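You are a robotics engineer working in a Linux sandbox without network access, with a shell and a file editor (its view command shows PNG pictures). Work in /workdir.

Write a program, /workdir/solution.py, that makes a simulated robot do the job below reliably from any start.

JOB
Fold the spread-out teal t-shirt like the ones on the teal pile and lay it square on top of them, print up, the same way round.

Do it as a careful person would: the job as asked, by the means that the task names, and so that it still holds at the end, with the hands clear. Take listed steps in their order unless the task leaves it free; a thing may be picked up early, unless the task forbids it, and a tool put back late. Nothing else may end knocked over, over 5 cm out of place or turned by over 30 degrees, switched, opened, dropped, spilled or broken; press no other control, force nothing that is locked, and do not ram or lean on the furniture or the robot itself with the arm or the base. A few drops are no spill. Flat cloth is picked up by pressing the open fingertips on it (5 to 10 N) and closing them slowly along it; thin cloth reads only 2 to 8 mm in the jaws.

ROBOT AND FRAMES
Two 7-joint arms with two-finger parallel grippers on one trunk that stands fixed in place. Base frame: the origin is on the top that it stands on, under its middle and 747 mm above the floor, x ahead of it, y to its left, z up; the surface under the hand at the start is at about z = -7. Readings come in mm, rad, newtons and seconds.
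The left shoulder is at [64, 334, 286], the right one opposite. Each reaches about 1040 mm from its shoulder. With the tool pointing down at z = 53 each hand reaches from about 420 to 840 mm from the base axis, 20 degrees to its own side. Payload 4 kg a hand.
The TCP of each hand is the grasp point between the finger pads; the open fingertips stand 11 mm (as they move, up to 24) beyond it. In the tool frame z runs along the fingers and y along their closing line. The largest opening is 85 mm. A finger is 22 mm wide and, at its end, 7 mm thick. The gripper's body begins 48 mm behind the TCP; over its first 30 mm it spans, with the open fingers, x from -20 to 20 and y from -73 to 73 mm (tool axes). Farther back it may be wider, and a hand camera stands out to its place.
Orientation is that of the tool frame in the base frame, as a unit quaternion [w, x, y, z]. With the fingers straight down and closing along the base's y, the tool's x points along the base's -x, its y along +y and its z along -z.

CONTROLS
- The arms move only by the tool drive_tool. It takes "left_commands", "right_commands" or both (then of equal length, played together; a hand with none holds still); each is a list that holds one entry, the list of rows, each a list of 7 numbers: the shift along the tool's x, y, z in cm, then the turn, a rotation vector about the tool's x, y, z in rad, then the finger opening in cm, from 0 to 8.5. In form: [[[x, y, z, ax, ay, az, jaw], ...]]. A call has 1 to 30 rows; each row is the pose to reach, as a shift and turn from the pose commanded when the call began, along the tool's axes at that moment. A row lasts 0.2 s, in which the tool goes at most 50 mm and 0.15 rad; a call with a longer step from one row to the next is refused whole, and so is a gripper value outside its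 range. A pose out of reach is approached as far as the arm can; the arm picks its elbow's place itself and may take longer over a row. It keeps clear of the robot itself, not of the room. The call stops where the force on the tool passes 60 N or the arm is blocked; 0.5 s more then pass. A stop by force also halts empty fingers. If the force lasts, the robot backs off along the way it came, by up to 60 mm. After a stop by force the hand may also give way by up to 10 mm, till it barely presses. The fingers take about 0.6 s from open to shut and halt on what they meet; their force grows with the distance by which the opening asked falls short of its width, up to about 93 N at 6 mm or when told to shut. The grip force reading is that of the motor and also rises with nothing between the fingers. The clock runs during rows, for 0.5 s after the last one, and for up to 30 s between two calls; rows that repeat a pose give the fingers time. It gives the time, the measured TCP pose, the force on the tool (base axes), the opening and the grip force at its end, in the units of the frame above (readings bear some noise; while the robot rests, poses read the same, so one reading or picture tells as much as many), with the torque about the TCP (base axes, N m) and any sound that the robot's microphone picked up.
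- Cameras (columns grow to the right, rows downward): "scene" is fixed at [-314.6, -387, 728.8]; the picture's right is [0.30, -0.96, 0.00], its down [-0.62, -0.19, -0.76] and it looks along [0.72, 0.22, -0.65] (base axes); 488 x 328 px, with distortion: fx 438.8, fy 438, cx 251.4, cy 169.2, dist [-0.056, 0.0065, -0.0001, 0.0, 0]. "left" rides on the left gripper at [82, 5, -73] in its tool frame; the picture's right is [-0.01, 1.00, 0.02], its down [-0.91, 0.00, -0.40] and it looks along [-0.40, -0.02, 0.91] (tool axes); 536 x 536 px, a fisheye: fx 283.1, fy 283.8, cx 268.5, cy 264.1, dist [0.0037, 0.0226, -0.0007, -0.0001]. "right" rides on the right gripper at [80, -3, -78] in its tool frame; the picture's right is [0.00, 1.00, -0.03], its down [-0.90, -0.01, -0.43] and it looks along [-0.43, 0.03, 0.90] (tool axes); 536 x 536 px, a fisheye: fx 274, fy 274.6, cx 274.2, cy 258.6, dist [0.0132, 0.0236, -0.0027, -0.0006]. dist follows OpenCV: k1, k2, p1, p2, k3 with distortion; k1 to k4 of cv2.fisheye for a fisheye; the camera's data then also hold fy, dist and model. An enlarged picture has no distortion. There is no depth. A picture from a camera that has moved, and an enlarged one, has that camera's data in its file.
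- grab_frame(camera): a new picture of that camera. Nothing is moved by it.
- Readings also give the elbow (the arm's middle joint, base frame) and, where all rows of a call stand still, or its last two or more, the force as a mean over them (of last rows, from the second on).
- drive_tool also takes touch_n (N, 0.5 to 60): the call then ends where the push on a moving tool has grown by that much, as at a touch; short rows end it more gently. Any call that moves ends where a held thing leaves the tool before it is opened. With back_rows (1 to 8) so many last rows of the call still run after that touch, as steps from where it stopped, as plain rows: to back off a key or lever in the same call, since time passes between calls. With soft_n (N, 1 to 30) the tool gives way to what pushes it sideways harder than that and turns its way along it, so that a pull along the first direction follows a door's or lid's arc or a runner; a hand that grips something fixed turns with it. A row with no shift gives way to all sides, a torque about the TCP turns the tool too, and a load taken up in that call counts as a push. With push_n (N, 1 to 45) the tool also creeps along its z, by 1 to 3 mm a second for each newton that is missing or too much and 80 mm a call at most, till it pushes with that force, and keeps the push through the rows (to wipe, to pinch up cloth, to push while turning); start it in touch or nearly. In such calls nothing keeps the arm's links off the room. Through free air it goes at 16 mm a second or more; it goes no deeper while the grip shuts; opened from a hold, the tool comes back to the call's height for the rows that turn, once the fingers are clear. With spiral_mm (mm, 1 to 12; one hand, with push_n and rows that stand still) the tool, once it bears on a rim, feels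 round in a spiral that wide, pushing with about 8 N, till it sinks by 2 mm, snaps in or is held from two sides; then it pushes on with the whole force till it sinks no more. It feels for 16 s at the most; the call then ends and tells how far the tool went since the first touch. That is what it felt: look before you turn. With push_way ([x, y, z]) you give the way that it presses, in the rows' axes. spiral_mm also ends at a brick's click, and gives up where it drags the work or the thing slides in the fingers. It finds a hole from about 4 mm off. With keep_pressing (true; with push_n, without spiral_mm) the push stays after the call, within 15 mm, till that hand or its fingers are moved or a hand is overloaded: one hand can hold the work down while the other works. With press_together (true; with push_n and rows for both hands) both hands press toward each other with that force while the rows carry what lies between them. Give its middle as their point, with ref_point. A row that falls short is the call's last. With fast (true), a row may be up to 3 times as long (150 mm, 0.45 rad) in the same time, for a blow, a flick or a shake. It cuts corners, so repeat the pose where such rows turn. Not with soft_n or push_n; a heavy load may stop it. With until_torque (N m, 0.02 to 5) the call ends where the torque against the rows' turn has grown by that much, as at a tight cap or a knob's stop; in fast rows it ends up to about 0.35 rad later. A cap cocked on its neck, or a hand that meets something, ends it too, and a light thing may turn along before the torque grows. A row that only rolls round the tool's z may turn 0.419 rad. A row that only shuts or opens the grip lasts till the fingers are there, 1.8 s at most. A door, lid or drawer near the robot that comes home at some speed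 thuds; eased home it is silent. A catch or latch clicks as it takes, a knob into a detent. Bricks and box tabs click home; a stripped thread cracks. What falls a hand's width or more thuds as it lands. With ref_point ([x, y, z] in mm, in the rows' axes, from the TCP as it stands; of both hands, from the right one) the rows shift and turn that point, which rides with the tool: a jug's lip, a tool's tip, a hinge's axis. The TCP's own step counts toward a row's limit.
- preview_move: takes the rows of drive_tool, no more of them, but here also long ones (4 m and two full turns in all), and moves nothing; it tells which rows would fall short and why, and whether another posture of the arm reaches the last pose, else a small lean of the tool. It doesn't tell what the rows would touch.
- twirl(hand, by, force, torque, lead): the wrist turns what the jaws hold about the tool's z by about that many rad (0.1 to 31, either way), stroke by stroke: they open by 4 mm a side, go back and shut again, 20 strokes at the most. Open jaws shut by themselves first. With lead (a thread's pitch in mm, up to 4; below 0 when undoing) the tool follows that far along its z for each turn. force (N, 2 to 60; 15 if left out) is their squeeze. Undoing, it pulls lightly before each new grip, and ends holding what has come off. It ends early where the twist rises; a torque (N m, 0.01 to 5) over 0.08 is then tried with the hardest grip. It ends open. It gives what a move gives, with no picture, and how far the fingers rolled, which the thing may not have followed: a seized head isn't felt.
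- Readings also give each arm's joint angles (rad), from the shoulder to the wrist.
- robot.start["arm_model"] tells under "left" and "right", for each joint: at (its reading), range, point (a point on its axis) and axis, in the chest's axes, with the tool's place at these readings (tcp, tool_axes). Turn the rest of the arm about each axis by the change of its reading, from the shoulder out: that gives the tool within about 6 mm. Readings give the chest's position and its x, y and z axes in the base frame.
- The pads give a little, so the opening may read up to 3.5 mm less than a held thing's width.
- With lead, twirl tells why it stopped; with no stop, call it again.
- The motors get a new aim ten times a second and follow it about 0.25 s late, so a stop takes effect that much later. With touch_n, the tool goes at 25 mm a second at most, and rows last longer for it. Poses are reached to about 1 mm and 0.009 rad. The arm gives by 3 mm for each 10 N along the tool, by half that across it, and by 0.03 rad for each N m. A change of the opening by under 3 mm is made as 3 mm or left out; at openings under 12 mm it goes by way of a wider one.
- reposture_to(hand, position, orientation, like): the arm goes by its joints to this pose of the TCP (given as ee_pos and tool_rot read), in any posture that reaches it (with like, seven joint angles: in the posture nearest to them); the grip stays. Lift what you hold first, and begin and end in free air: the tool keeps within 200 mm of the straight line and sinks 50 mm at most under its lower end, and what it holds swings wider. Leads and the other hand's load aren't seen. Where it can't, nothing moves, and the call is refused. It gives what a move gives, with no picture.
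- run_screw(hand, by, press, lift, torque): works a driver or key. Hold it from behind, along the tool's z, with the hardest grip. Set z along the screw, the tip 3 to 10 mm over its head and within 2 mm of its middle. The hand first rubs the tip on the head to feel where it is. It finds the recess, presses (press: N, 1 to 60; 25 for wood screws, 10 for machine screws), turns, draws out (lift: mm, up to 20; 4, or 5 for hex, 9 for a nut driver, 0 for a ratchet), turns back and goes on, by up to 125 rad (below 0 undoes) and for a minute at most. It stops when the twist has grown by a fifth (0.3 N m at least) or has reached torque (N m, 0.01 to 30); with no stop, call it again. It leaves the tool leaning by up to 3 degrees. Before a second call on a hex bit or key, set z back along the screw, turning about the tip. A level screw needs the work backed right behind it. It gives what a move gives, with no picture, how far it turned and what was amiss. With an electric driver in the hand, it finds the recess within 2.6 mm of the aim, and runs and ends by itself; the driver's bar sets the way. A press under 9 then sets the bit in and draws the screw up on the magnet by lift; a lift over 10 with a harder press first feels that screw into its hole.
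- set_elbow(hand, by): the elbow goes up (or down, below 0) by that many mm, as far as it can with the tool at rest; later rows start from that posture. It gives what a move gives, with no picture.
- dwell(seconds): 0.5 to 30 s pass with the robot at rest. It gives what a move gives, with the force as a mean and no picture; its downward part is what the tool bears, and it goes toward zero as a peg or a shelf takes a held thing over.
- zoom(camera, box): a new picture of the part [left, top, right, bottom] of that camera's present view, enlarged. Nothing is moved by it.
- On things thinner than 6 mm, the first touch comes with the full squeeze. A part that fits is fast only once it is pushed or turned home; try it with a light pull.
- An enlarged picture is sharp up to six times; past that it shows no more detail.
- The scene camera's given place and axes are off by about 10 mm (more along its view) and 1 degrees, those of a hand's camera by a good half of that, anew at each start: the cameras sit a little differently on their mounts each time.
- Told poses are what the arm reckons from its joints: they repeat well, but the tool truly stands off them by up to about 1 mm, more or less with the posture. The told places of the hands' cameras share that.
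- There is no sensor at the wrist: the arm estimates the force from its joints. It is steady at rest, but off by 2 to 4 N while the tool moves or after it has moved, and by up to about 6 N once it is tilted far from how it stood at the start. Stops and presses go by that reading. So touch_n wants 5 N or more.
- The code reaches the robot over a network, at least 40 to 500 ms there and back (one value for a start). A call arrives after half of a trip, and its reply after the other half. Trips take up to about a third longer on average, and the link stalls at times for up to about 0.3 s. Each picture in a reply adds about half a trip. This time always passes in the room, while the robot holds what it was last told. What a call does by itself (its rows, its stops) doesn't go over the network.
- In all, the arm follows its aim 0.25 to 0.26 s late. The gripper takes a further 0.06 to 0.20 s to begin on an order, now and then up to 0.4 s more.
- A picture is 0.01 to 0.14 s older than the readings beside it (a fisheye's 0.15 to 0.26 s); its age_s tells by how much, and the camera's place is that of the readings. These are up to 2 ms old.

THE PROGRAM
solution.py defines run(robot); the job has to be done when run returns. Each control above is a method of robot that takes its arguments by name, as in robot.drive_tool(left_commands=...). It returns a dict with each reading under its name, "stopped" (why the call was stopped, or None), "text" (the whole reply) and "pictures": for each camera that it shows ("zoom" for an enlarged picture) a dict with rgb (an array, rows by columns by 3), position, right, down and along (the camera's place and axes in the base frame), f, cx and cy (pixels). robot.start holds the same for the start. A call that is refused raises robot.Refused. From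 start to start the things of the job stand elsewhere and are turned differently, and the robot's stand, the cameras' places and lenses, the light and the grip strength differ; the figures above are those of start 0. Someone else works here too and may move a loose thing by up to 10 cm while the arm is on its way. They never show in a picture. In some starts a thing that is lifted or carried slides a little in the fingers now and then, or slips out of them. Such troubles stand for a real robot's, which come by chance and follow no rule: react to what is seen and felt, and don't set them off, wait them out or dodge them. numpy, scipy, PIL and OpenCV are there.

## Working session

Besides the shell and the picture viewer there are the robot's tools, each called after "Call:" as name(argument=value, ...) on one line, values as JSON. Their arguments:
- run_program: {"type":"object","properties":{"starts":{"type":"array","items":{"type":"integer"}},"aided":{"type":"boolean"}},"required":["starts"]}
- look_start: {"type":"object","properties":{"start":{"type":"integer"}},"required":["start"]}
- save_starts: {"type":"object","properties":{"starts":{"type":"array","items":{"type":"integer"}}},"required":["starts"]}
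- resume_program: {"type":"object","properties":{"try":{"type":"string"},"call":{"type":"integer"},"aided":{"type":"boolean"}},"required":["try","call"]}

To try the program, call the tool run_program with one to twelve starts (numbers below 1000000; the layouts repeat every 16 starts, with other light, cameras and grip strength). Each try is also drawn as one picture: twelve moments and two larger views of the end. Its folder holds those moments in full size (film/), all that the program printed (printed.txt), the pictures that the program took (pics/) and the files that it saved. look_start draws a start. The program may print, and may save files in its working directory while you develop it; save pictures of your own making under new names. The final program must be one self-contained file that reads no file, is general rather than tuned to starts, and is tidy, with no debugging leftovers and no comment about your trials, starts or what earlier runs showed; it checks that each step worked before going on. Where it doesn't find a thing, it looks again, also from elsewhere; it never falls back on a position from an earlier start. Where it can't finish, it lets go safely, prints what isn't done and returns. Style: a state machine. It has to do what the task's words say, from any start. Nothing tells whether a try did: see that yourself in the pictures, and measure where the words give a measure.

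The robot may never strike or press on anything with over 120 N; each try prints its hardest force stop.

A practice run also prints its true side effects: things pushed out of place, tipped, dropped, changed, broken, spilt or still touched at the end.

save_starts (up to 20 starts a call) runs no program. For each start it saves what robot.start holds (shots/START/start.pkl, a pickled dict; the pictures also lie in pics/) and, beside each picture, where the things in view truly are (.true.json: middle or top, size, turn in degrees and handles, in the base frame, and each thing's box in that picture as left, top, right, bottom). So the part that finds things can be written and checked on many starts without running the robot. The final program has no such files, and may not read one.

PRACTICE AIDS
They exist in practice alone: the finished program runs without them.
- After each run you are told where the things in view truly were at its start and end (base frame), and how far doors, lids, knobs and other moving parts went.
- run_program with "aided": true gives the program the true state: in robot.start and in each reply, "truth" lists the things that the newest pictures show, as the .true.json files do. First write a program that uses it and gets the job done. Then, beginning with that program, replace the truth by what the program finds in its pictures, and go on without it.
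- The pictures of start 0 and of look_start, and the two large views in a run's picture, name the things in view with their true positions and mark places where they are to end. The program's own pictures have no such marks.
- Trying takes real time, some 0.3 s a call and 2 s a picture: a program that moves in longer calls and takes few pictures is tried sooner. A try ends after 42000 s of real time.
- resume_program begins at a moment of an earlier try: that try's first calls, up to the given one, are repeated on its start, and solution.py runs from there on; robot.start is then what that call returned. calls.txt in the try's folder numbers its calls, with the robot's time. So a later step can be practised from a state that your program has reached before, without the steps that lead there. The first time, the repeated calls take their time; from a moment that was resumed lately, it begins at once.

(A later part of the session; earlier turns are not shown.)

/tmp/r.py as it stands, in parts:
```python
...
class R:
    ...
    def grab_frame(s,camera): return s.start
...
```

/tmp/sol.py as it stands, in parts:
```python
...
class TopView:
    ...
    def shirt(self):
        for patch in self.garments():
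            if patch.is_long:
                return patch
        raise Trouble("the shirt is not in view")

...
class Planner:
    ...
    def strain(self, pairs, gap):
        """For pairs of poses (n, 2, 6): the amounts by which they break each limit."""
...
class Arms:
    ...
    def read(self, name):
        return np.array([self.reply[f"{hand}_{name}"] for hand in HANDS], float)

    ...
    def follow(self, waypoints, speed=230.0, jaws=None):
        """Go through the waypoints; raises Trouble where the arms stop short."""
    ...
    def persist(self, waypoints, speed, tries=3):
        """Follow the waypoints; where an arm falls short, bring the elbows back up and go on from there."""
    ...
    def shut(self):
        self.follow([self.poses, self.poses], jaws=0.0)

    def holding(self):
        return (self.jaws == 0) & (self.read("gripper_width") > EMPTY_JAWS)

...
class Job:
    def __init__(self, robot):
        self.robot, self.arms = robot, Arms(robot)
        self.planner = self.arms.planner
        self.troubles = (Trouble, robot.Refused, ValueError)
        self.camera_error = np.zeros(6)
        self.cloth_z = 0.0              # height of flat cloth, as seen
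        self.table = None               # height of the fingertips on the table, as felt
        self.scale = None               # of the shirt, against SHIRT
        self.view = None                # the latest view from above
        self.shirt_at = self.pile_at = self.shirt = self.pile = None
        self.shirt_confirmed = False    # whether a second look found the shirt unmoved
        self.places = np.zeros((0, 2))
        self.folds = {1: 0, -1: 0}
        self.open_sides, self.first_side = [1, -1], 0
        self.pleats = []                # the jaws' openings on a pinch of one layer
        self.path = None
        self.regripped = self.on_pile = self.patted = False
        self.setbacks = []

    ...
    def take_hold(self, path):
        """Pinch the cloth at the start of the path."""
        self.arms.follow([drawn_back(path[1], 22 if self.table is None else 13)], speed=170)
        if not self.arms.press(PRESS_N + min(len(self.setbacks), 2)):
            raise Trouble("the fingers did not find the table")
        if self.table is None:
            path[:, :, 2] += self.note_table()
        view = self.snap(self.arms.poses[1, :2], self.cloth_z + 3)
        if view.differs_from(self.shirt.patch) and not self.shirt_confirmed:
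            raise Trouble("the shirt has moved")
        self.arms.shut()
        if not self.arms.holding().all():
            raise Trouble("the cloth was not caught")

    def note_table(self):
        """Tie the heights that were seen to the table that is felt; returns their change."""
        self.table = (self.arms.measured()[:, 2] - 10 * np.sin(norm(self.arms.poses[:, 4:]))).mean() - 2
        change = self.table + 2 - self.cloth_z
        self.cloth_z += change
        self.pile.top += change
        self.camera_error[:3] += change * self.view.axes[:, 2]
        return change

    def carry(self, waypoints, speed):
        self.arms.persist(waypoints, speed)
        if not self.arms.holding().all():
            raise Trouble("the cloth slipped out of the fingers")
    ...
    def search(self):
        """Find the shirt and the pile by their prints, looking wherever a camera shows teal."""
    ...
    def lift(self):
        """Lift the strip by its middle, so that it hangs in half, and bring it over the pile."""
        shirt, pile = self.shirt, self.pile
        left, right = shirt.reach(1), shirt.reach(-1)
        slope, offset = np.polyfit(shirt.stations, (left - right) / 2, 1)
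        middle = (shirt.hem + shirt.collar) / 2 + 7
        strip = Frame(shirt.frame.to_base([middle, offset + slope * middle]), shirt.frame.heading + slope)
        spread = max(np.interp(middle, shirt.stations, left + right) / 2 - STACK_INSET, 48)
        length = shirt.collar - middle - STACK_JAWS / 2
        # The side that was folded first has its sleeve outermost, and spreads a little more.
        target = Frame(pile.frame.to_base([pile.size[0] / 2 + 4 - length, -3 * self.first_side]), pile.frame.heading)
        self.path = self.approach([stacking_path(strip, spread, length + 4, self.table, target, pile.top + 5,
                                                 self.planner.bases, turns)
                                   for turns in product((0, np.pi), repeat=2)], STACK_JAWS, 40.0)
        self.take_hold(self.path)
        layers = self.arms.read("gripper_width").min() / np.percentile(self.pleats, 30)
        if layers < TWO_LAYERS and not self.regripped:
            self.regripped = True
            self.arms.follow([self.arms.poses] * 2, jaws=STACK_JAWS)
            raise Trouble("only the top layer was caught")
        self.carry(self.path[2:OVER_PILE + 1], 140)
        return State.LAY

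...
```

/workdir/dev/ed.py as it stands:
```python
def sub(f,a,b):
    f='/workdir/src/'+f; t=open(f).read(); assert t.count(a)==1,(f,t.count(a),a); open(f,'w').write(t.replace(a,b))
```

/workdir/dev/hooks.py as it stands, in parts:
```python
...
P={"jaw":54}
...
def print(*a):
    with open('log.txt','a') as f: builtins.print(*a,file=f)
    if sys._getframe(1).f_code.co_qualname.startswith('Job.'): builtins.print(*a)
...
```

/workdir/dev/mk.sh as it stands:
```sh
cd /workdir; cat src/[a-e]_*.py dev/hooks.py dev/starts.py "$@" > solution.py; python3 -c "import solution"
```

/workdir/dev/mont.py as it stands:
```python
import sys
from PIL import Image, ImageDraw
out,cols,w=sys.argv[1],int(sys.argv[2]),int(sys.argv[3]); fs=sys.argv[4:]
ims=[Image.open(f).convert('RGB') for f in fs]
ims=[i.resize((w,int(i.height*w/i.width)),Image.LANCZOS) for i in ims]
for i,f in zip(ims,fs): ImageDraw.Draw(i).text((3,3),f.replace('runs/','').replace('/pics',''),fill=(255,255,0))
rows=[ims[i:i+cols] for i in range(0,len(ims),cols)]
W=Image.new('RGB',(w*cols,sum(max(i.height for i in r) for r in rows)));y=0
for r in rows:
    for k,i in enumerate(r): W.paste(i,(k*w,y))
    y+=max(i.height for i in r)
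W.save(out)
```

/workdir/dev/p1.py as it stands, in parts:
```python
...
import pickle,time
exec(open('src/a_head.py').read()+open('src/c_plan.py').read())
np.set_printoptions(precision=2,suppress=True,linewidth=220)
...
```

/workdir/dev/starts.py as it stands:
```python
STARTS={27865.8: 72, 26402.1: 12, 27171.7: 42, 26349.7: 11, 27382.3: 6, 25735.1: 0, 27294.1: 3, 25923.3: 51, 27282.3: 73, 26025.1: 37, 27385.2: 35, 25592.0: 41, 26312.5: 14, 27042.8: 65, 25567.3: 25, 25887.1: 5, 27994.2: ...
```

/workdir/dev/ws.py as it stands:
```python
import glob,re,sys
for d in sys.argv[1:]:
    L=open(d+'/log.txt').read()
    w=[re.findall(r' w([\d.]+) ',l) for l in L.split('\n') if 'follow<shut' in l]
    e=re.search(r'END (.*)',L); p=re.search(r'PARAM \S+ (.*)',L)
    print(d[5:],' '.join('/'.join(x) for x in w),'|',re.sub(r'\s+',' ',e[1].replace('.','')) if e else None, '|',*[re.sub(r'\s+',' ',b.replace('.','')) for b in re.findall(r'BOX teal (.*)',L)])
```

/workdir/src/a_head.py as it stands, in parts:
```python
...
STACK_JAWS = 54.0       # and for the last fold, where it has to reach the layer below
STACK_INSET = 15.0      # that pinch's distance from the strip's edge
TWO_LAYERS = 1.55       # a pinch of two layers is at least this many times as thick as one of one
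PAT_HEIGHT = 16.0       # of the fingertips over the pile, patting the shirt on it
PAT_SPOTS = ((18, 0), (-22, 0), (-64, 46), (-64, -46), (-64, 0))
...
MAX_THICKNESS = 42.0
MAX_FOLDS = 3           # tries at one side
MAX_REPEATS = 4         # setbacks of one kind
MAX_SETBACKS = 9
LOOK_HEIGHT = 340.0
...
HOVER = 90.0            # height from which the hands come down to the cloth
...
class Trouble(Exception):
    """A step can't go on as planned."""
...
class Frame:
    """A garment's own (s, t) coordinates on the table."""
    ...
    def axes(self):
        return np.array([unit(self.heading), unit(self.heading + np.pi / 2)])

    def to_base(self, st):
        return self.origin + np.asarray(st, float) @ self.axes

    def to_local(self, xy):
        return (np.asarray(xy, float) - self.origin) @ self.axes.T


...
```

```bash
cd /workdir && cat > dev/e9.py <<'E'
EXP={'any':[{'TWO_LAYERS':0.0}]}
_fs=Job.fold_side
_ap=Job.approach
def _a(self,*a):
    self.last_path=_ap(self,*a); return self.last_path
Job.approach=_a
def _fold(self):
    r=_fs(self)
    try:
        self.robot.grab_frame(camera='right')
        path=self.last_path; fr=self.shirt.frame
        k=int(fr.to_local(path[-2][:,:2])[:,0].argmin()); side=np.sign(fr.to_local(path[-2][k,:2])[1])
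        pats=[]
        for s in (-12,12,36,60,84,108):
            for z in (28,1,28):
                pair=path[-1].copy(); pair[k,:2]=path[-2][k,:2]+s*fr.axes[0]-2*side*fr.axes[1]; pair[k,2]=self.table+z+10*abs(np.sin(pair[k,4])); pair[1-k,:2]+=0.4*s*fr.axes[0]
                pats.append(pair)
        pats.append(pats[-1].copy()); pats[-1][k,2]=self.table+HOVER
        print('CREASE strain',self.planner.strain(np.array(pats),10).max())
        self.arms.follow([pats[0]],jaws=8.0)
        self.arms.persist(np.array(pats),90)
        self.arms.follow([self.arms.poses],jaws=24.0)
    except self.troubles as e: print('CREASE failed',e)
    return r
Job.fold_side=_fold
_th=Job.take_hold
def _take(self,path):
    _th(self,path)
    if _st[0]=='lift':
        weak=self.arms.read('gripper_width')-np.percentile(self.pleats,30)<3.0
        if weak.any():
            self.arms.follow([self.arms.poses]*2,jaws=np.where(weak,STACK_JAWS,0.))
            self.arms.shut()
Job.take_hold=_take
E
sh dev/mk.sh dev/e9.py
```

```text
(no output)
```

Call:
run_program(starts=[66,77,71,82,79,78,145674,80], aided=true)

```text
start 66: the program ran to its end; ended at 295 s after 131 calls; force stops 0; side effects: none; picture: runs/039_start66/film.png
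truly, at the start (base frame, mm): teal t-shirt middle [253.0, -138.0, 2.0], its own corners (two of the hem, then the upper outer ends) [[100.0, 29.0, 2.0], [48.0, -235.0, 4.0], [298.0, -360.0, 2.0], [379.0, 50.0, 2.0]], the middle of its top edge [411.0, -170.0, 1.0], 100% lying open; folded teal t-shirt middle [204.0, -535.0, 30.0], turned -84.0 degrees; folded teal t-shirt middle [202.0, -545.0, 9.0], turned -86.0 degrees
truly, at the end (base frame, mm): teal t-shirt middle [198.0, -540.0, 56.0], its own corners (two of the hem, then the upper outer ends) [[288.0, -509.0, 50.0], [272.0, -548.0, 53.0], [243.0, -525.0, 62.0], [207.0, -543.0, 51.0]], the middle of its top edge [286.0, -531.0, 51.0], 28% lying open; folded teal t-shirt middle [204.0, -535.0, 30.0], turned -84.0 degrees; folded teal t-shirt middle [202.0, -545.0, 9.0], turned -86.0 degrees
LIFT: the shirt has moved
The shirt lies folded on the pile.

start 77: the program ran to its end; ended at 271 s after 106 calls; force stops 0; side effects: none; picture: runs/039_start77/film.png
truly, at the start (base frame, mm): teal t-shirt middle [296.0, -75.0, -5.0], its own corners (two of the hem, then the upper outer ends) [[91.0, 21.0, -5.0], [144.0, -243.0, -3.0], [423.0, -263.0, -4.0], [341.0, 147.0, -4.0]], the middle of its top edge [454.0, -44.0, -5.0], 100% lying open; spray bottle middle [606.0, -508.0, 128.0], turned 168.0 degrees; folded teal t-shirt middle [242.0, -472.0, 23.0], turned -84.0 degrees; folded teal t-shirt middle [239.0, -481.0, 3.0], turned -87.0 degrees
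truly, at the end (base frame, mm): teal t-shirt middle [232.0, -476.0, 46.0], its own corners (two of the hem, then the upper outer ends) [[306.0, -443.0, 39.0], [302.0, -520.0, 40.0], [278.0, -443.0, 50.0], [260.0, -507.0, 42.0]], the middle of its top edge [321.0, -462.0, 36.0], 29% lying open; folded teal t-shirt middle [242.0, -472.0, 23.0], turned -84.0 degrees; folded teal t-shirt middle [239.0, -481.0, 3.0], turned -87.0 degrees; spray bottle middle [606.0, -508.0, 128.0], turned 168.0 degrees
The shirt lies folded on the pile.

start 71: the program ran to its end; ended at 256 s after 117 calls; force stops 0; side effects: none; picture: runs/039_start71/film.png
truly, at the start (base frame, mm): teal t-shirt middle [282.0, -148.0, -3.0], its own corners (two of the hem, then the upper outer ends) [[122.0, 12.0, -3.0], [82.0, -255.0, -1.0], [338.0, -368.0, -2.0], [399.0, 46.0, -2.0]], the middle of its top edge [441.0, -172.0, -3.0], 100% lying open; folded teal t-shirt middle [203.0, -534.0, 25.0], turned -84.0 degrees; folded teal t-shirt middle [201.0, -543.0, 5.0], turned -87.0 degrees; large beaker middle [148.0, -831.0, 44.0], turned 11.0 degrees
truly, at the end (base frame, mm): teal t-shirt middle [195.0, -537.0, 48.0], its own corners (two of the hem, then the upper outer ends) [[272.0, -497.0, 39.0], [273.0, -544.0, 41.0], [221.0, -516.0, 49.0], [230.0, -575.0, 44.0]], the middle of its top edge [281.0, -528.0, 38.0], 26% lying open; folded teal t-shirt middle [203.0, -534.0, 25.0], turned -84.0 degrees; folded teal t-shirt middle [201.0, -543.0, 5.0], turned -87.0 degrees; large beaker middle [148.0, -831.0, 44.0], turned 11.0 degrees
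The shirt lies folded on the pile.

start 82: the program ran to its end; ended at 250 s after 103 calls; force stops 0; side effects: none; picture: runs/039_start82/film.png
truly, at the start (base frame, mm): teal t-shirt middle [253.0, -138.0, 2.0], its own corners (two of the hem, then the upper outer ends) [[100.0, 29.0, 2.0], [48.0, -235.0, 4.0], [298.0, -360.0, 2.0], [379.0, 50.0, 2.0]], the middle of its top edge [411.0, -170.0, 1.0], 100% lying open; folded teal t-shirt middle [204.0, -535.0, 30.0], turned -84.0 degrees; large beaker middle [286.0, 265.0, 48.0], turned -61.0 degrees; folded teal t-shirt middle [202.0, -545.0, 9.0], turned -86.0 degrees
truly, at the end (base frame, mm): teal t-shirt middle [195.0, -541.0, 52.0], its own corners (two of the hem, then the upper outer ends) [[264.0, -500.0, 50.0], [269.0, -554.0, 53.0], [237.0, -543.0, 53.0], [214.0, -535.0, 56.0]], the middle of its top edge [282.0, -531.0, 45.0], 28% lying open; folded teal t-shirt middle [204.0, -535.0, 30.0], turned -84.0 degrees; folded teal t-shirt middle [202.0, -545.0, 9.0], turned -86.0 degrees
The shirt lies folded on the pile.

start 79: the program ran to its end; ended at 240 s after 101 calls; force stops 0; side effects: none; picture: runs/039_start79/film.png
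truly, at the start (base frame, mm): teal t-shirt middle [246.0, -94.0, -1.0], its own corners (two of the hem, then the upper outer ends) [[90.0, 70.0, -2.0], [44.0, -195.0, 1.0], [297.0, -315.0, -1.0], [368.0, 97.0, -1.0]], the middle of its top edge [405.0, -122.0, -2.0], 100% lying open; folded teal t-shirt middle [248.0, -488.0, 26.0], turned -78.0 degrees; folded teal t-shirt middle [247.0, -498.0, 6.0], turned -81.0 degrees
truly, at the end (base frame, mm): teal t-shirt middle [237.0, -494.0, 50.0], its own corners (two of the hem, then the upper outer ends) [[290.0, -417.0, 42.0], [294.0, -513.0, 51.0], [280.0, -497.0, 42.0], [257.0, -520.0, 46.0]], the middle of its top edge [329.0, -466.0, 38.0], 29% lying open; folded teal t-shirt middle [248.0, -488.0, 26.0], turned -78.0 degrees; folded teal t-shirt middle [247.0, -498.0, 6.0], turned -81.0 degrees
The shirt lies folded on the pile.

start 78: the program ran to its end; ended at 221 s after 99 calls; force stops 0; side effects: none; picture: runs/039_start78/film.png
truly, at the start (base frame, mm): teal t-shirt middle [225.0, -115.0, -6.0], its own corners (two of the hem, then the upper outer ends) [[5.0, -169.0, -7.0], [212.0, -341.0, -4.0], [441.0, -181.0, -6.0], [120.0, 86.0, -6.0]], the middle of its top edge [327.0, 9.0, -7.0], 100% lying open; folded teal t-shirt middle [390.0, -467.0, 21.0], turned -56.0 degrees; folded teal t-shirt middle [393.0, -476.0, 1.0], turned -59.0 degrees
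truly, at the end (base frame, mm): teal t-shirt middle [392.0, -471.0, 44.0], its own corners (two of the hem, then the upper outer ends) [[441.0, -406.0, 38.0], [477.0, -462.0, 41.0], [399.0, -418.0, 50.0], [442.0, -466.0, 37.0]], the middle of its top edge [461.0, -418.0, 37.0], 28% lying open; folded teal t-shirt middle [390.0, -467.0, 21.0], turned -56.0 degrees; folded teal t-shirt middle [393.0, -476.0, 1.0], turned -59.0 degrees
The shirt lies folded on the pile.

start 145674: the program ran to its end; ended at 258 s after 108 calls; force stops 0; side effects: none; picture: runs/039_start145674/film.png
truly, at the start (base frame, mm): teal t-shirt middle [294.0, 199.0, -3.0], its own corners (two of the hem, then the upper outer ends) [[155.0, 378.0, -3.0], [83.0, 119.0, -1.0], [322.0, -26.0, -2.0], [435.0, 376.0, -2.0]], the middle of its top edge [449.0, 155.0, -3.0], 100% lying open
truly, at the end (base frame, mm): teal t-shirt middle [92.0, -171.0, 49.0], its own corners (two of the hem, then the upper outer ends) [[178.0, -154.0, 43.0], [141.0, -222.0, 51.0], [144.0, -153.0, 49.0], [111.0, -209.0, 50.0]], the middle of its top edge [174.0, -190.0, 39.0], 27% lying open; folded teal t-shirt middle [100.0, -168.0, 25.0], turned -102.0 degrees; folded teal t-shirt middle [95.0, -176.0, 5.0], turned -105.0 degrees
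The shirt lies folded on the pile.

start 80: the program ran to its end; ended at 262 s after 102 calls; force stops 0; side effects: none; picture: runs/039_start80/film.png
truly, at the start (base frame, mm): teal t-shirt middle [250.0, -95.0, -4.0], its own corners (two of the hem, then the upper outer ends) [[103.0, 78.0, -5.0], [42.0, -184.0, -2.0], [288.0, -318.0, -4.0], [383.0, 89.0, -4.0]], the middle of its top edge [407.0, -131.0, -5.0], 100% lying open; folded teal t-shirt middle [221.0, -523.0, 23.0], turned -83.0 degrees; folded teal t-shirt middle [219.0, -533.0, 3.0], turned -85.0 degrees
truly, at the end (base frame, mm): teal t-shirt middle [215.0, -527.0, 47.0], its own corners (two of the hem, then the upper outer ends) [[297.0, -490.0, 39.0], [309.0, -556.0, 45.0], [232.0, -483.0, 52.0], [241.0, -585.0, 49.0]], the middle of its top edge [299.0, -509.0, 44.0], 24% lying open; folded teal t-shirt middle [221.0, -523.0, 23.0], turned -83.0 degrees; folded teal t-shirt middle [219.0, -533.0, 3.0], turned -85.0 degrees
The shirt lies folded on the pile.
```

```bash
cd /workdir && cat src/[a-e]_*.py > solution.py; python3 dev/ws.py runs/039*; python3 - <<'E'
import glob,re
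for d in sorted(glob.glob('runs/039*')):
    t=open(d+'/log.txt').read().split('== lift')[0]
    out=[]
    for part in t.split('== fold_side')[1:]:
        T=re.findall(r'TRUTH \[\[.*\]\] \[.*?\] (\S+) \[.*?, (\S+)\] (\S+)$',part,re.M)
        out.append(' '.join(f'{a}/{c}' for a,b,c in T[1:3]))
    R=re.findall(r'^    (-?1) \[(.*)\]',t,re.M)[-2:]
    print(d[9:],' | '.join(out),re.findall('CREASE failed.*',t),[(s,[x.split()[i] for i in (1,8,14)]) for s,x in R])
E
python3 dev/mont.py pics/m.png 8 250 runs/039*/end.png runs/039*/side.png
```

```text
039_start145674 2.3/2.3 2.7/2.3 6.8/7.6 | [-90 -91] [88 79] flame [-23 -2] 0 dz 30 |
039_start66 2.3/4.4 2.3/2.7 6.7/6.1 | [-85 -85] [95 78] flame [-18 -0] 0 dz 35 |
039_start71 2.4/2.8 2.4/3.6 4.8/7.6 4.8/7.6 | [-92 -80] [91 79] flame [-18 -3] 0 dz 27 |
039_start77 3.6/3.9 2.1/3.9 6.5/5.2 6.5/6.0 | [-95 -88] [96 81] flame [-18 3] 0 dz 27 |
039_start78 2.8/2.5 1.9/2.5 6.5/5.9 | [-87 -86] [97 85] flame [-17 -0] 0 dz 30 |
039_start79 2.7/2.3 4.0/2.7 6.3/7.6 | [-93 -77] [95 84] flame [-13 -2] 3 dz 37 |
039_start80 3.1/2.4 4.4/2.7 7.1/7.5 | [-88 -78] [98 78] flame [-20 3] 5 dz 25 |
039_start82 4.7/3.1 4.0/3.1 5.9/5.9 7.1/7.1 | [-94 -84] [95 78] flame [-19 -7] 3 dz 29 |
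start145674 15.0/0.8 15.0/0.81 | 20.0/0.5 20.0/0.5 [] [('1', ['69.', '69.', '70.']), ('-1', ['68.', '69.', '74.'])]
start66 21.0/0.78 20.0/0.78 | 27.0/0.52 27.0/0.52 [] [('1', ['71.', '74.', '75.']), ('-1', ['78.', '75.', '69.'])]
start71 15.0/0.79 14.0/0.79 | 21.0/0.5 21.0/0.51 [] [('1', ['77.', '72.', '73.']), ('-1', ['67.', '68.', '68.'])]
start77 13.0/0.78 12.0/0.78 | 16.0/0.52 16.0/0.52 [] [('1', ['71.', '71.', '72.']), ('-1', ['78.', '81.', '74.'])]
start78 11.0/0.77 11.0/0.77 | 14.0/0.52 12.0/0.52 ['CREASE failed a pose was out of reach'] [('1', ['69.', '70.', '71.']), ('-1', ['78.', '75.', '77.'])]
start79 18.0/0.78 16.0/0.79 | 20.0/0.49 20.0/0.49 [] [('1', ['63.', '66.', '69.']), ('-1', ['73.', '67.', '68.'])]
start80 12.0/0.79 11.0/0.79 | 16.0/0.48 16.0/0.48 [] [('1', ['62.', '65.', '63.']), ('-1', ['69.', '69.', '75.'])]
start82 19.0/0.8 19.0/0.78 | 28.0/0.5 28.0/0.5 [] [('1', ['72.', '72.', '74.']), ('-1', ['69.', '67.', '68.'])]
```

View /workdir/pics/m.png

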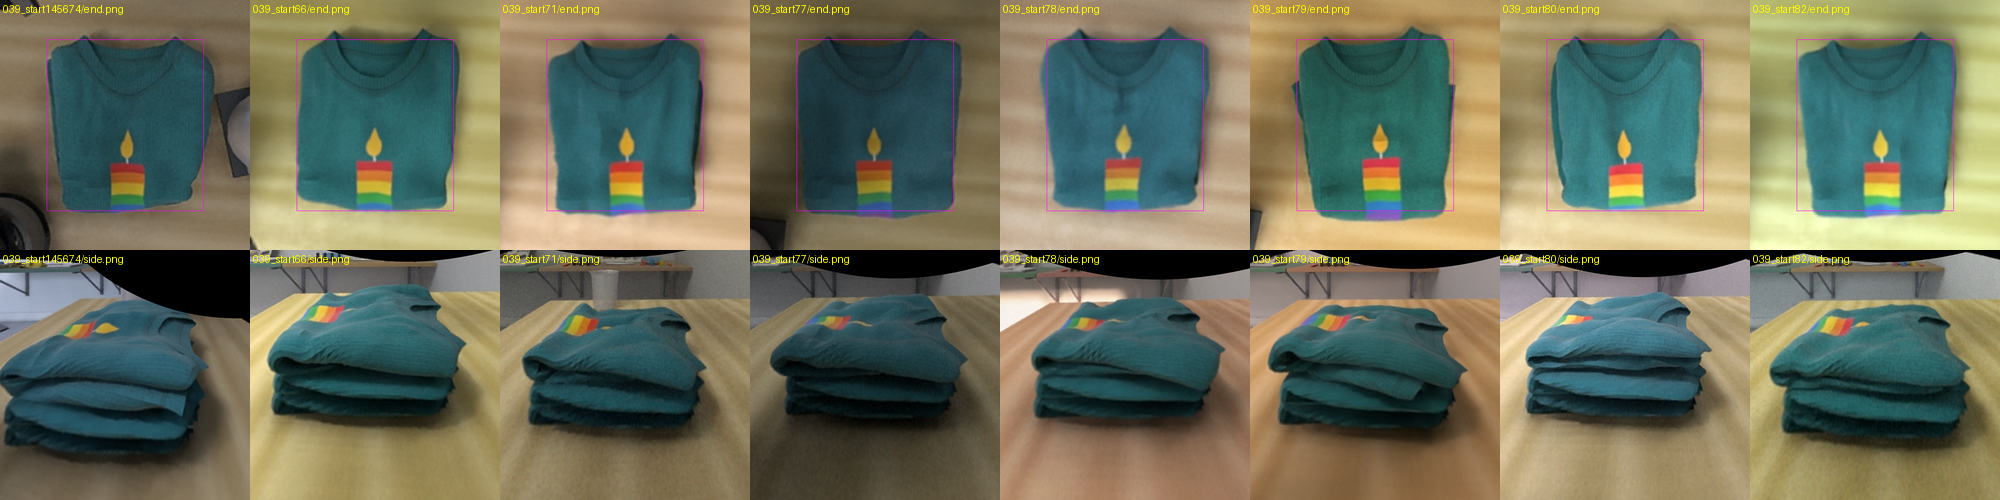

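```bash
cd /workdir && cat dev/sl.py | head -20; cat > dev/sl2.py <<'E'
import sys,re,glob,numpy as np
np.set_printoptions(precision=2,suppress=True,linewidth=200)
rows=[]
S=np.arange(20,321,20.)
for d in sys.argv[1:]:
    try: t=open(d+'/log.txt').read()
    except OSError: continue
    e=re.search(r'END \[(.*?)\] \[(.*?)\] flame \[(.*?)\] (\S+) dz (\S+)',t)
    if not e or 'only the top' in t or 'TPILE' not in t: continue
    a,b=t.rsplit('== lift',1)
    R=re.findall(r'^    (-?1) \[(.*)\]',a,re.M); R=[(int(s),np.array(x.split(),float)) for s,x in R]
    first=next(s for s,x in R if x.max()<150); l,r=R[-2][1],R[-1][1]
    slope,off=np.polyfit(S,(l-r)/2,1)
    sh=re.findall(r'SHIRT \[(.*?)\] (\S+) (\S+) (\S+)',a)[-1]; H=np.radians(float(sh[1]))
    pl=re.findall(r'^PLAN (.*)',b.split('== lay')[0],re.M); P=np.array(eval(pl[-1][pl[-1].index('[['):].replace(']] [[',']],[['))[0])
    u=P[0,:2]-P[1,:2]; used=(np.arctan2(u[1],u[0])-np.pi/2-H+np.pi)%(2*np.pi)-np.pi
    T=re.findall(r'TRUTH (\[\[.*\]\]) (\[.*?\]) \S+ (\[.*?\])',t); C=np.array(eval(T[-1][0])); N=np.array(eval(T[-1][1])); M=np.array(eval(T[-1][2]))
    pm=re.search(r'^PILE \[(.*?)\] (\S+)',t,re.M); o=np.array(pm[1].split(),float); h=np.radians(float(pm[2])); v=np.array([-np.sin(h),np.cos(h)])
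    tp=re.findall(r'TPILE (\[.*\]) (\S+)',t)[0]; to=np.array(eval(tp[0]))[:2]; th=float(tp[1])+90
    lo,hi,fl=[np.array(e[i].split(),float) for i in(1,2,3)]
    rows.append([int(d[5:8]),first,np.degrees(slope),np.degrees(used),off+slope*183,float(e[4]),fl[1],(N[:2]-o)@v,(M[:2]-o)@v,((C[:2,:2]-o)@v).mean(),hi[1]-lo[1],(l+r)[8],(l+r)[1],(l+r)[14],float(e[5]),(to-o)@v,th-np.degrees(h)])
A=np.array(rows); names='run first slope used off turn flame neck mid hem W wmid whem wsh dz dpile hpile'.split()
print(names)
for run in np.unique(A[:,0]):
    for f in(1,-1):
        m=(A[:,0]==run)&(A[:,1]==f)
        if m.any(): print(m.sum(),A[m].mean(0).round(1))
print('std',A.std(0))
def reg(y,*xs):
    X=np.c_[np.ones(len(A)),A[:,[names.index(x) for x in xs]]]; Y=A[:,names.index(y)]
    c=np.linalg.lstsq(X,Y,rcond=None)[0]; s=(Y-X@c).std(); se=s*np.sqrt(np.diag(np.linalg.inv(X.T@X)))
    print(y,'~',' '.join(f'{n} {a:.2f}±{b:.2f}' for n,a,b in zip(('1',)+xs,c,se)),'res %.1f of %.1f'%(s,Y.std()))
for y in('turn','flame','neck','mid','hem'): reg(y,'used','off','first')
reg('W','wmid','whem','wsh','dz')
E
python3 dev/sl2.py runs/02[59]* runs/03[0289]*
```

```text
import sys,re,numpy as np
rows=[]
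for d in sys.argv[1:]:
    t=open(d+'/log.txt').read(); ms=list(re.finditer(r'SHIRT \[(.*?)\] (\S+)',t))
    if len(ms)<3 or 'moved' in t: continue
    R=[[np.array(x.split(),float) for x in re.findall(r'^ +-?1 \[(.*)\]',t[m.start():],re.M)[:2]] for m in ms[:3]]
    k=0 if R[1][0].max()<150 else 1; s=1-2*k; a=np.radians(float(ms[1][2])); v=-s*np.array([-np.sin(a),np.cos(a),0])
    tr=[re.findall(r'TRUTH (\[\[.*\]\]) (\[.*?\]) (\S+) (\[.*\]) (\S+)',t[:m.start()])[-1] for m in ms[:3]]
    T=[np.array(eval(x[0])+[eval(x[1])])@v for x in tr]
    dd=T[2]-T[1]
    w=np.median([float(x) for l in t.split('\n') if 'follow<fold_side' in l for x in re.findall(r' w([\d.]+)',l)])
    rows.append((R[2][0][8:15].mean()+R[2][1][8:15].mean(),f"{d[5:].replace('start','')} f1 {R[1][k][8:15].mean():.0f}->{R[2][k][8:15].mean():.0f} f2 {R[2][1-k][8:15].mean():.0f} | f1 hem {dd[k]:4.0f} sleeve {dd[3-k]:4.0f} neck {dd[4]:4.0f} | sleeve1-neck {T[1][3-k]-T[1][4]:.0f} sleeve2-neck {T[2][2+k]-T[2][4]:.0f} top {float(tr[1][2])-eval(tr[0][1])[2]:.0f} {float(tr[2][2])-eval(tr[0][1])[2]:.0f} w {w:.1f}"))
for r in sorted(rows): print(f'{r[0]:.0f}',r[1])
['run', 'first', 'slope', 'used', 'off', 'turn', 'flame', 'neck', 'mid', 'hem', 'W', 'wmid', 'whem', 'wsh', 'dz', 'dpile', 'hpile']
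7 [ 25.    1.   -0.5  -0.5  -0.    1.9  -0.1   3.1   1.   -3.2 161.9 136.  132.7 139.7  32.3   1.3  -0.9]
3 [ 25.   -1.   -1.1  -1.1   0.3  -1.7  -6.   -3.5  -3.1  -0.5 168.  134.  128.  141.7  28.    1.8   0.9]
7 [ 29.    1.   -0.3  -0.3   1.4   2.   -1.9   4.2  -0.   -1.4 163.3 141.6 137.  143.   27.6   1.1  -0.7]
4 [ 29.   -1.   -0.2  -0.1   0.9  -1.2  -1.2  -2.7   0.8   2.9 159.2 131.8 129.2 139.5  27.    1.4  -0.2]
7 [ 30.    1.   -0.7  -0.7  -0.1   2.3  -0.1   4.3  -0.3  -4.7 157.4 137.3 136.4 137.7  31.    1.2  -0.7]
2 [ 30.   -1.   -0.1  -0.1  -0.7   1.5   4.    6.6   2.3  -5.7 158.5 136.  132.  141.   32.    2.2  -1.1]
9 [ 32.    1.   -1.2  -1.2   0.6   3.4   1.2   6.8   0.1  -7.5 166.6 141.9 136.1 148.   29.1   1.1  -0.5]
2 [ 32.   -1.   -1.2  -1.2   1.5   1.    1.5   1.4   1.5   3.8 155.  134.  126.5 143.5  33.5   2.   -0.7]
2 [ 38.    1.   -1.   -1.1   2.2   2.5  -3.    1.1  -2.7  -5.3 164.5 137.  135.5 142.   26.    0.7  -0.3]
1 [ 38.   -1.    0.3   0.3  -1.7   3.   -3.    7.7   2.1  27.  173.  138.  132.  145.   29.    2.3   0.5]
7 [ 39.    1.    0.2   0.2  -0.9   1.6  -0.9   0.3  -2.1  -2.1 163.  141.9 142.9 142.4  30.    1.5  -0.9]
1 [ 39.   -1.   -0.5  -0.5  -0.5   0.   -2.   -3.6  -2.4  -4.7 170.  138.  137.  144.   30.    2.3   0.2]
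std [4.56 0.87 0.84 0.85 2.19 2.22 3.44 5.68 2.1  9.55 8.14 6.82 6.45 6.47 4.09 0.7  0.82]
turn ~ 1 0.92±0.35 used -0.40±0.32 off -0.19±0.12 first 1.22±0.30 res 1.9 of 2.2
flame ~ 1 -0.69±0.55 used -0.10±0.50 off -0.74±0.20 first 0.45±0.48 res 3.0 of 3.4
neck ~ 1 1.40±0.93 used -1.25±0.85 off -0.81±0.33 first 1.91±0.82 res 5.1 of 5.7
mid ~ 1 0.06±0.38 used 0.35±0.34 off -0.02±0.13 first -0.22±0.33 res 2.1 of 2.1
hem ~ 1 -1.06±1.65 used 0.22±1.50 off 0.80±0.58 first -3.13±1.44 res 9.0 of 9.6
W ~ 1 64.92±20.57 wmid 0.35±0.33 whem -0.02±0.24 wsh 0.49±0.21 dz -0.62±0.18 res 5.1 of 8.1
```

```bash
cd /workdir && python3 - <<'E'
import sys; sys.path.insert(0,'dev')
from ed import sub
sub('a_head.py','TWO_LAYERS = 1.55       # a pinch of two layers is at least this many times as thick as one of one\n',
    'SECOND_LAYER = 3.0      # a pinch of two layers is at least this much thicker than a pinch of one\n')
sub('a_head.py','MAX_FOLDS = 3           # tries at one side\n','MAX_FOLDS = 3           # tries at one side\nMAX_REGRIPS = 2\n')
sub('e_job.py','self.regripped = self.on_pile = self.patted = False','self.on_pile = self.patted = False')
sub('e_job.py','''            raise Trouble("the shirt has moved")
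        self.arms.shut()
        if not self.arms.holding().all():
            raise Trouble("the cloth was not caught")
''','''            raise Trouble("the shirt has moved")
        self.pinch()

    def pinch(self):
        self.arms.shut()
        if not self.arms.holding().all():
            raise Trouble("the cloth was not caught")

    def catch_second_layer(self):
        """Where a hand holds only the top layer, spread its pleat again and pinch anew on the spot."""
        for _ in range(MAX_REGRIPS):
            thin = self.arms.read("gripper_width") < np.percentile(self.pleats, 30) + SECOND_LAYER
            if not thin.any():
                return
            self.arms.follow([self.arms.poses] * 2, jaws=STACK_JAWS * thin)
            self.pinch()
''')
sub('e_job.py','''        layers = self.arms.read("gripper_width").min() / np.percentile(self.pleats, 30)
        if layers < TWO_LAYERS and not self.regripped:
            self.regripped = True
            self.arms.follow([self.arms.poses] * 2, jaws=STACK_JAWS)
            raise Trouble("only the top layer was caught")
''','''        self.catch_second_layer()
''')
sub('e_job.py','''        slope, offset = np.polyfit(shirt.stations, (left - right) / 2, 1)
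''','')
sub('e_job.py','''strip = Frame(shirt.frame.to_base([middle, offset + slope * middle]), shirt.frame.heading + slope)''',
    '''strip = Frame(shirt.frame.to_base([middle, np.mean(left - right) / 2]), shirt.frame.heading)''')
E
cat src/[a-e]_*.py > solution.py && cp solution.py /tmp/sol.py && python3 -c "import solution" && md5sum solution.py && grep -n "regripped\|TWO_LAYERS" solution.py; python3 - <<'E'
import random,glob,re
used={int(re.search(r'start(\d+)',d)[1]) for d in glob.glob('/workdir/runs/*start*')}
random.seed(4040)
for L in ([0,1,2,3,4,5,6,7,8,9,10,11],[12,13,14,15,0,1,2,3,4,6,10,11]):
    s=[16*random.randrange(100,62000)+l for l in L]; assert not used&set(s); print(s)
E
```

```text
614035fdd30efea1bdf61422d032eead  solution.py
[70896, 350977, 665074, 770163, 902020, 561349, 568486, 668391, 815480, 651785, 651546, 370011]
[873372, 459501, 899454, 414143, 13232, 62177, 388226, 158947, 678404, 137510, 362410, 848027]
```

Call:
run_program(starts=[70896,350977,665074,770163,902020,561349,568486,668391,815480,651785,651546,370011])

```text
start 70896: the program ran to its end; ended at 191 s after 81 calls; force stops 0; side effects: none; picture: runs/040_start70896/film.png
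truly, at the start (base frame, mm): teal t-shirt middle [250.0, -95.0, -4.0], its own corners (two of the hem, then the upper outer ends) [[103.0, 78.0, -5.0], [42.0, -184.0, -2.0], [288.0, -318.0, -4.0], [383.0, 89.0, -4.0]], the middle of its top edge [407.0, -131.0, -5.0], 100% lying open; folded teal t-shirt middle [221.0, -523.0, 23.0], turned -83.0 degrees; folded teal t-shirt middle [219.0, -533.0, 3.0], turned -85.0 degrees
truly, at the end (base frame, mm): teal t-shirt middle [217.0, -525.0, 46.0], its own corners (two of the hem, then the upper outer ends) [[273.0, -482.0, 56.0], [291.0, -529.0, 44.0], [264.0, -489.0, 50.0], [241.0, -517.0, 54.0]], the middle of its top edge [298.0, -512.0, 38.0], 25% lying open; folded teal t-shirt middle [221.0, -523.0, 23.0], turned -83.0 degrees; folded teal t-shirt middle [219.0, -533.0, 3.0], turned -85.0 degrees
The shirt lies folded on the pile.

start 350977: the program ran to its end; ended at 185 s after 82 calls; force stops 0; side effects: none; picture: runs/040_start350977/film.png
truly, at the start (base frame, mm): teal t-shirt middle [274.0, -96.0, -5.0], its own corners (two of the hem, then the upper outer ends) [[58.0, -164.0, -6.0], [276.0, -322.0, -3.0], [495.0, -148.0, -5.0], [157.0, 98.0, -5.0]], the middle of its top edge [369.0, 34.0, -6.0], 100% lying open; pigment bottle middle [497.0, -756.0, 44.0], turned -65.0 degrees; folded teal t-shirt middle [384.0, -491.0, 22.0], turned -58.0 degrees; folded teal t-shirt middle [386.0, -501.0, 2.0], turned -61.0 degrees
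truly, at the end (base frame, mm): teal t-shirt middle [378.0, -494.0, 46.0], its own corners (two of the hem, then the upper outer ends) [[423.0, -429.0, 36.0], [451.0, -480.0, 40.0], [372.0, -431.0, 48.0], [408.0, -498.0, 45.0]], the middle of its top edge [452.0, -439.0, 34.0], 27% lying open; folded teal t-shirt middle [384.0, -491.0, 22.0], turned -58.0 degrees; folded teal t-shirt middle [386.0, -501.0, 2.0], turned -61.0 degrees; pigment bottle middle [497.0, -756.0, 44.0], turned -65.0 degrees
The shirt lies folded on the pile.

start 665074: the program ran to its end; ended at 180 s after 80 calls; force stops 0; side effects: none; picture: runs/040_start665074/film.png
truly, at the start (base frame, mm): teal t-shirt middle [253.0, -138.0, 2.0], its own corners (two of the hem, then the upper outer ends) [[100.0, 29.0, 2.0], [48.0, -235.0, 4.0], [298.0, -360.0, 2.0], [379.0, 50.0, 2.0]], the middle of its top edge [411.0, -170.0, 1.0], 100% lying open; folded teal t-shirt middle [204.0, -535.0, 30.0], turned -84.0 degrees; large beaker middle [286.0, 265.0, 48.0], turned -61.0 degrees; folded teal t-shirt middle [202.0, -545.0, 9.0], turned -86.0 degrees
truly, at the end (base frame, mm): teal t-shirt middle [198.0, -539.0, 52.0], its own corners (two of the hem, then the upper outer ends) [[278.0, -495.0, 51.0], [286.0, -567.0, 47.0], [222.0, -487.0, 58.0], [220.0, -595.0, 56.0]], the middle of its top edge [284.0, -525.0, 48.0], 25% lying open; folded teal t-shirt middle [204.0, -535.0, 30.0], turned -84.0 degrees; folded teal t-shirt middle [202.0, -545.0, 9.0], turned -86.0 degrees; large beaker middle [286.0, 265.0, 48.0], turned -61.0 degrees
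The shirt lies folded on the pile.

start 770163: the program ran to its end; ended at 192 s after 84 calls; force stops 0; side effects: none; picture: runs/040_start770163/film.png
truly, at the start (base frame, mm): teal t-shirt middle [274.0, -64.0, -4.0], its own corners (two of the hem, then the upper outer ends) [[68.0, 30.0, -5.0], [125.0, -233.0, -2.0], [404.0, -249.0, -4.0], [316.0, 159.0, -4.0]], the middle of its top edge [431.0, -30.0, -5.0], 100% lying open; folded teal t-shirt middle [264.0, -435.0, 23.0], turned -79.0 degrees; folded teal t-shirt middle [263.0, -445.0, 3.0], turned -81.0 degrees; kitchen roll middle [569.0, -601.0, 108.0], turned -107.0 degrees
truly, at the end (base frame, mm): teal t-shirt middle [256.0, -436.0, 45.0], its own corners (two of the hem, then the upper outer ends) [[316.0, -388.0, 49.0], [347.0, -450.0, 37.0], [282.0, -388.0, 55.0], [297.0, -440.0, 46.0]], the middle of its top edge [339.0, -422.0, 37.0], 28% lying open; folded teal t-shirt middle [255.0, -436.0, 23.0], turned -79.0 degrees; folded teal t-shirt middle [258.0, -445.0, 3.0], turned -82.0 degrees; kitchen roll middle [569.0, -601.0, 108.0], turned -107.0 degrees
The shirt lies folded on the pile.

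start 902020: the program ran to its end; ended at 222 s after 87 calls; force stops 0; side effects: none; picture: runs/040_start902020/film.png
truly, at the start (base frame, mm): teal t-shirt middle [238.0, -142.0, 1.0], its own corners (two of the hem, then the upper outer ends) [[123.0, 52.0, 0.0], [18.0, -196.0, 3.0], [238.0, -369.0, 1.0], [400.0, 17.0, 1.0]], the middle of its top edge [387.0, -205.0, 0.0], 100% lying open; large beaker middle [371.0, -687.0, 47.0], turned 26.0 degrees; folded teal t-shirt middle [110.0, -519.0, 28.0], turned -98.0 degrees; folded teal t-shirt middle [105.0, -527.0, 8.0], turned -101.0 degrees
truly, at the end (base frame, mm): teal t-shirt middle [98.0, -523.0, 53.0], its own corners (two of the hem, then the upper outer ends) [[185.0, -492.0, 43.0], [157.0, -574.0, 44.0], [132.0, -495.0, 51.0], [103.0, -575.0, 53.0]], the middle of its top edge [185.0, -535.0, 40.0], 25% lying open; folded teal t-shirt middle [110.0, -519.0, 28.0], turned -98.0 degrees; folded teal t-shirt middle [105.0, -527.0, 8.0], turned -101.0 degrees; large beaker middle [371.0, -687.0, 47.0], turned 26.0 degrees
The shirt lies folded on the pile.

start 561349: the program ran to its end; ended at 220 s after 86 calls; force stops 0; side effects: none; picture: runs/040_start561349/film.png
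truly, at the start (base frame, mm): teal t-shirt middle [245.0, -82.0, 2.0], its own corners (two of the hem, then the upper outer ends) [[30.0, -153.0, 1.0], [251.0, -308.0, 4.0], [466.0, -130.0, 3.0], [124.0, 110.0, 3.0]], the middle of its top edge [337.0, 50.0, 1.0], 100% lying open; folded teal t-shirt middle [417.0, -434.0, 30.0], turned -49.0 degrees; folded teal t-shirt middle [420.0, -443.0, 9.0], turned -51.0 degrees; kitchen roll middle [758.0, -464.0, 114.0], turned 115.0 degrees; spray bottle middle [696.0, -287.0, 134.0], turned 105.0 degrees
truly, at the end (base frame, mm): teal t-shirt middle [411.0, -435.0, 54.0], its own corners (two of the hem, then the upper outer ends) [[445.0, -356.0, 58.0], [485.0, -408.0, 47.0], [416.0, -403.0, 55.0], [459.0, -419.0, 61.0]], the middle of its top edge [479.0, -379.0, 43.0], 28% lying open; folded teal t-shirt middle [417.0, -434.0, 30.0], turned -49.0 degrees; folded teal t-shirt middle [420.0, -443.0, 9.0], turned -51.0 degrees; spray bottle middle [696.0, -287.0, 134.0], turned 105.0 degrees; kitchen roll middle [758.0, -464.0, 114.0], turned 115.0 degrees
The shirt lies folded on the pile.

start 568486: the program ran to its end; ended at 201 s after 84 calls; force stops 0; side effects: none; picture: runs/040_start568486/film.png
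truly, at the start (base frame, mm): teal t-shirt middle [274.0, -159.0, 0.0], its own corners (two of the hem, then the upper outer ends) [[60.0, -85.0, 0.0], [141.0, -342.0, 2.0], [421.0, -331.0, 1.0], [295.0, 67.0, 1.0]], the middle of its top edge [428.0, -110.0, 0.0], 100% lying open; spray bottle middle [591.0, -521.0, 133.0], turned -153.0 degrees; folded teal t-shirt middle [225.0, -512.0, 28.0], turned -83.0 degrees; large beaker middle [518.0, -667.0, 47.0], turned 110.0 degrees; folded teal t-shirt middle [223.0, -522.0, 8.0], turned -86.0 degrees
truly, at the end (base frame, mm): teal t-shirt middle [218.0, -522.0, 50.0], its own corners (two of the hem, then the upper outer ends) [[294.0, -483.0, 42.0], [300.0, -544.0, 44.0], [239.0, -476.0, 52.0], [249.0, -576.0, 52.0]], the middle of its top edge [306.0, -513.0, 40.0], 26% lying open; folded teal t-shirt middle [225.0, -512.0, 28.0], turned -83.0 degrees; folded teal t-shirt middle [223.0, -522.0, 8.0], turned -86.0 degrees; large beaker middle [518.0, -667.0, 47.0], turned 110.0 degrees; spray bottle middle [591.0, -521.0, 133.0], turned -153.0 degrees
The shirt lies folded on the pile.

start 668391: the program ran to its end; ended at 214 s after 92 calls; force stops 0; side effects: none; picture: runs/040_start668391/film.png
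truly, at the start (base frame, mm): teal t-shirt middle [282.0, -148.0, -3.0], its own corners (two of the hem, then the upper outer ends) [[122.0, 12.0, -3.0], [82.0, -255.0, -1.0], [338.0, -368.0, -2.0], [399.0, 46.0, -2.0]], the middle of its top edge [441.0, -172.0, -3.0], 100% lying open; folded teal t-shirt middle [203.0, -534.0, 25.0], turned -84.0 degrees; folded teal t-shirt middle [201.0, -543.0, 5.0], turned -87.0 degrees
truly, at the end (base frame, mm): teal t-shirt middle [199.0, -540.0, 48.0], its own corners (two of the hem, then the upper outer ends) [[276.0, -505.0, 44.0], [284.0, -553.0, 41.0], [216.0, -493.0, 51.0], [228.0, -589.0, 53.0]], the middle of its top edge [285.0, -532.0, 40.0], 25% lying open; folded teal t-shirt middle [203.0, -534.0, 25.0], turned -84.0 degrees; folded teal t-shirt middle [201.0, -543.0, 5.0], turned -87.0 degrees; large beaker middle [148.0, -831.0, 44.0], turned 11.0 degrees
The shirt lies folded on the pile.

start 815480: the program ran to its end; ended at 207 s after 86 calls; force stops 0; side effects: none; picture: runs/040_start815480/film.png
truly, at the start (base frame, mm): teal t-shirt middle [273.0, -147.0, 2.0], its own corners (two of the hem, then the upper outer ends) [[51.0, -101.0, 2.0], [164.0, -345.0, 4.0], [440.0, -300.0, 3.0], [265.0, 80.0, 3.0]], the middle of its top edge [419.0, -80.0, 1.0], 100% lying open; spray bottle middle [531.0, -727.0, 135.0], turned -129.0 degrees; folded teal t-shirt middle [276.0, -506.0, 30.0], turned -75.0 degrees; folded teal t-shirt middle [275.0, -515.0, 10.0], turned -78.0 degrees; large beaker middle [198.0, -820.0, 48.0], turned 117.0 degrees
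truly, at the end (base frame, mm): teal t-shirt middle [278.0, -511.0, 53.0], its own corners (two of the hem, then the upper outer ends) [[354.0, -482.0, 49.0], [347.0, -510.0, 49.0], [301.0, -462.0, 56.0], [324.0, -519.0, 55.0]], the middle of its top edge [356.0, -494.0, 50.0], 26% lying open; folded teal t-shirt middle [276.0, -506.0, 30.0], turned -75.0 degrees; folded teal t-shirt middle [275.0, -515.0, 10.0], turned -78.0 degrees; large beaker middle [198.0, -820.0, 48.0], turned 117.0 degrees; spray bottle middle [531.0, -727.0, 135.0], turned -129.0 degrees
The shirt lies folded on the pile.

start 651785: the program ran to its end; ended at 191 s after 83 calls; force stops 0; side effects: none; picture: runs/040_start651785/film.png
truly, at the start (base frame, mm): teal t-shirt middle [230.0, -115.0, -6.0], its own corners (two of the hem, then the upper outer ends) [[8.0, -158.0, -6.0], [206.0, -340.0, -4.0], [443.0, -192.0, -5.0], [135.0, 91.0, -5.0]], the middle of its top edge [339.0, 4.0, -6.0], 100% lying open; folded teal t-shirt middle [334.0, -471.0, 22.0], turned -54.0 degrees; folded teal t-shirt middle [337.0, -480.0, 2.0], turned -57.0 degrees; kitchen roll middle [652.0, -316.0, 107.0], turned 41.0 degrees
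truly, at the end (base frame, mm): teal t-shirt middle [329.0, -477.0, 46.0], its own corners (two of the hem, then the upper outer ends) [[369.0, -378.0, 43.0], [383.0, -484.0, 46.0], [327.0, -425.0, 52.0], [348.0, -484.0, 39.0]], the middle of its top edge [395.0, -421.0, 35.0], 28% lying open; folded teal t-shirt middle [338.0, -467.0, 22.0], turned -54.0 degrees; folded teal t-shirt middle [338.0, -479.0, 2.0], turned -57.0 degrees; kitchen roll middle [652.0, -316.0, 107.0], turned 41.0 degrees
The shirt lies folded on the pile.

start 651546: the program ran to its end; ended at 236 s after 90 calls; force stops 0; side effects: none; picture: runs/040_start651546/film.png
truly, at the start (base frame, mm): teal t-shirt middle [294.0, 199.0, -3.0], its own corners (two of the hem, then the upper outer ends) [[155.0, 378.0, -3.0], [83.0, 119.0, -1.0], [322.0, -26.0, -2.0], [435.0, 376.0, -2.0]], the middle of its top edge [449.0, 155.0, -3.0], 100% lying open; folded teal t-shirt middle [100.0, -168.0, 25.0], turned -102.0 degrees; folded teal t-shirt middle [95.0, -176.0, 5.0], turned -105.0 degrees
truly, at the end (base frame, mm): teal t-shirt middle [88.0, -170.0, 49.0], its own corners (two of the hem, then the upper outer ends) [[156.0, -152.0, 43.0], [152.0, -208.0, 42.0], [147.0, -142.0, 46.0], [108.0, -200.0, 48.0]], the middle of its top edge [178.0, -187.0, 37.0], 27% lying open; folded teal t-shirt middle [100.0, -168.0, 25.0], turned -102.0 degrees; folded teal t-shirt middle [95.0, -176.0, 5.0], turned -105.0 degrees
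The shirt lies folded on the pile.

start 370011: the program ran to its end; ended at 226 s after 87 calls; force stops 0; side effects: none; picture: runs/040_start370011/film.png
truly, at the start (base frame, mm): teal t-shirt middle [279.0, -6.0, 2.0], its own corners (two of the hem, then the upper outer ends) [[79.0, 100.0, 2.0], [120.0, -166.0, 4.0], [398.0, -199.0, 3.0], [334.0, 214.0, 3.0]], the middle of its top edge [439.0, 19.0, 2.0], 100% lying open; folded teal t-shirt middle [266.0, -409.0, 30.0], turned -75.0 degrees; folded teal t-shirt middle [266.0, -418.0, 10.0], turned -77.0 degrees; spray bottle middle [567.0, -590.0, 135.0], turned 94.0 degrees
truly, at the end (base frame, mm): teal t-shirt middle [266.0, -418.0, 53.0], its own corners (two of the hem, then the upper outer ends) [[326.0, -375.0, 53.0], [339.0, -403.0, 51.0], [292.0, -376.0, 55.0], [313.0, -441.0, 55.0]], the middle of its top edge [344.0, -391.0, 45.0], 27% lying open; folded teal t-shirt middle [266.0, -409.0, 30.0], turned -75.0 degrees; folded teal t-shirt middle [266.0, -418.0, 10.0], turned -77.0 degrees; spray bottle middle [567.0, -590.0, 135.0], turned 94.0 degrees
The shirt lies folded on the pile.
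```

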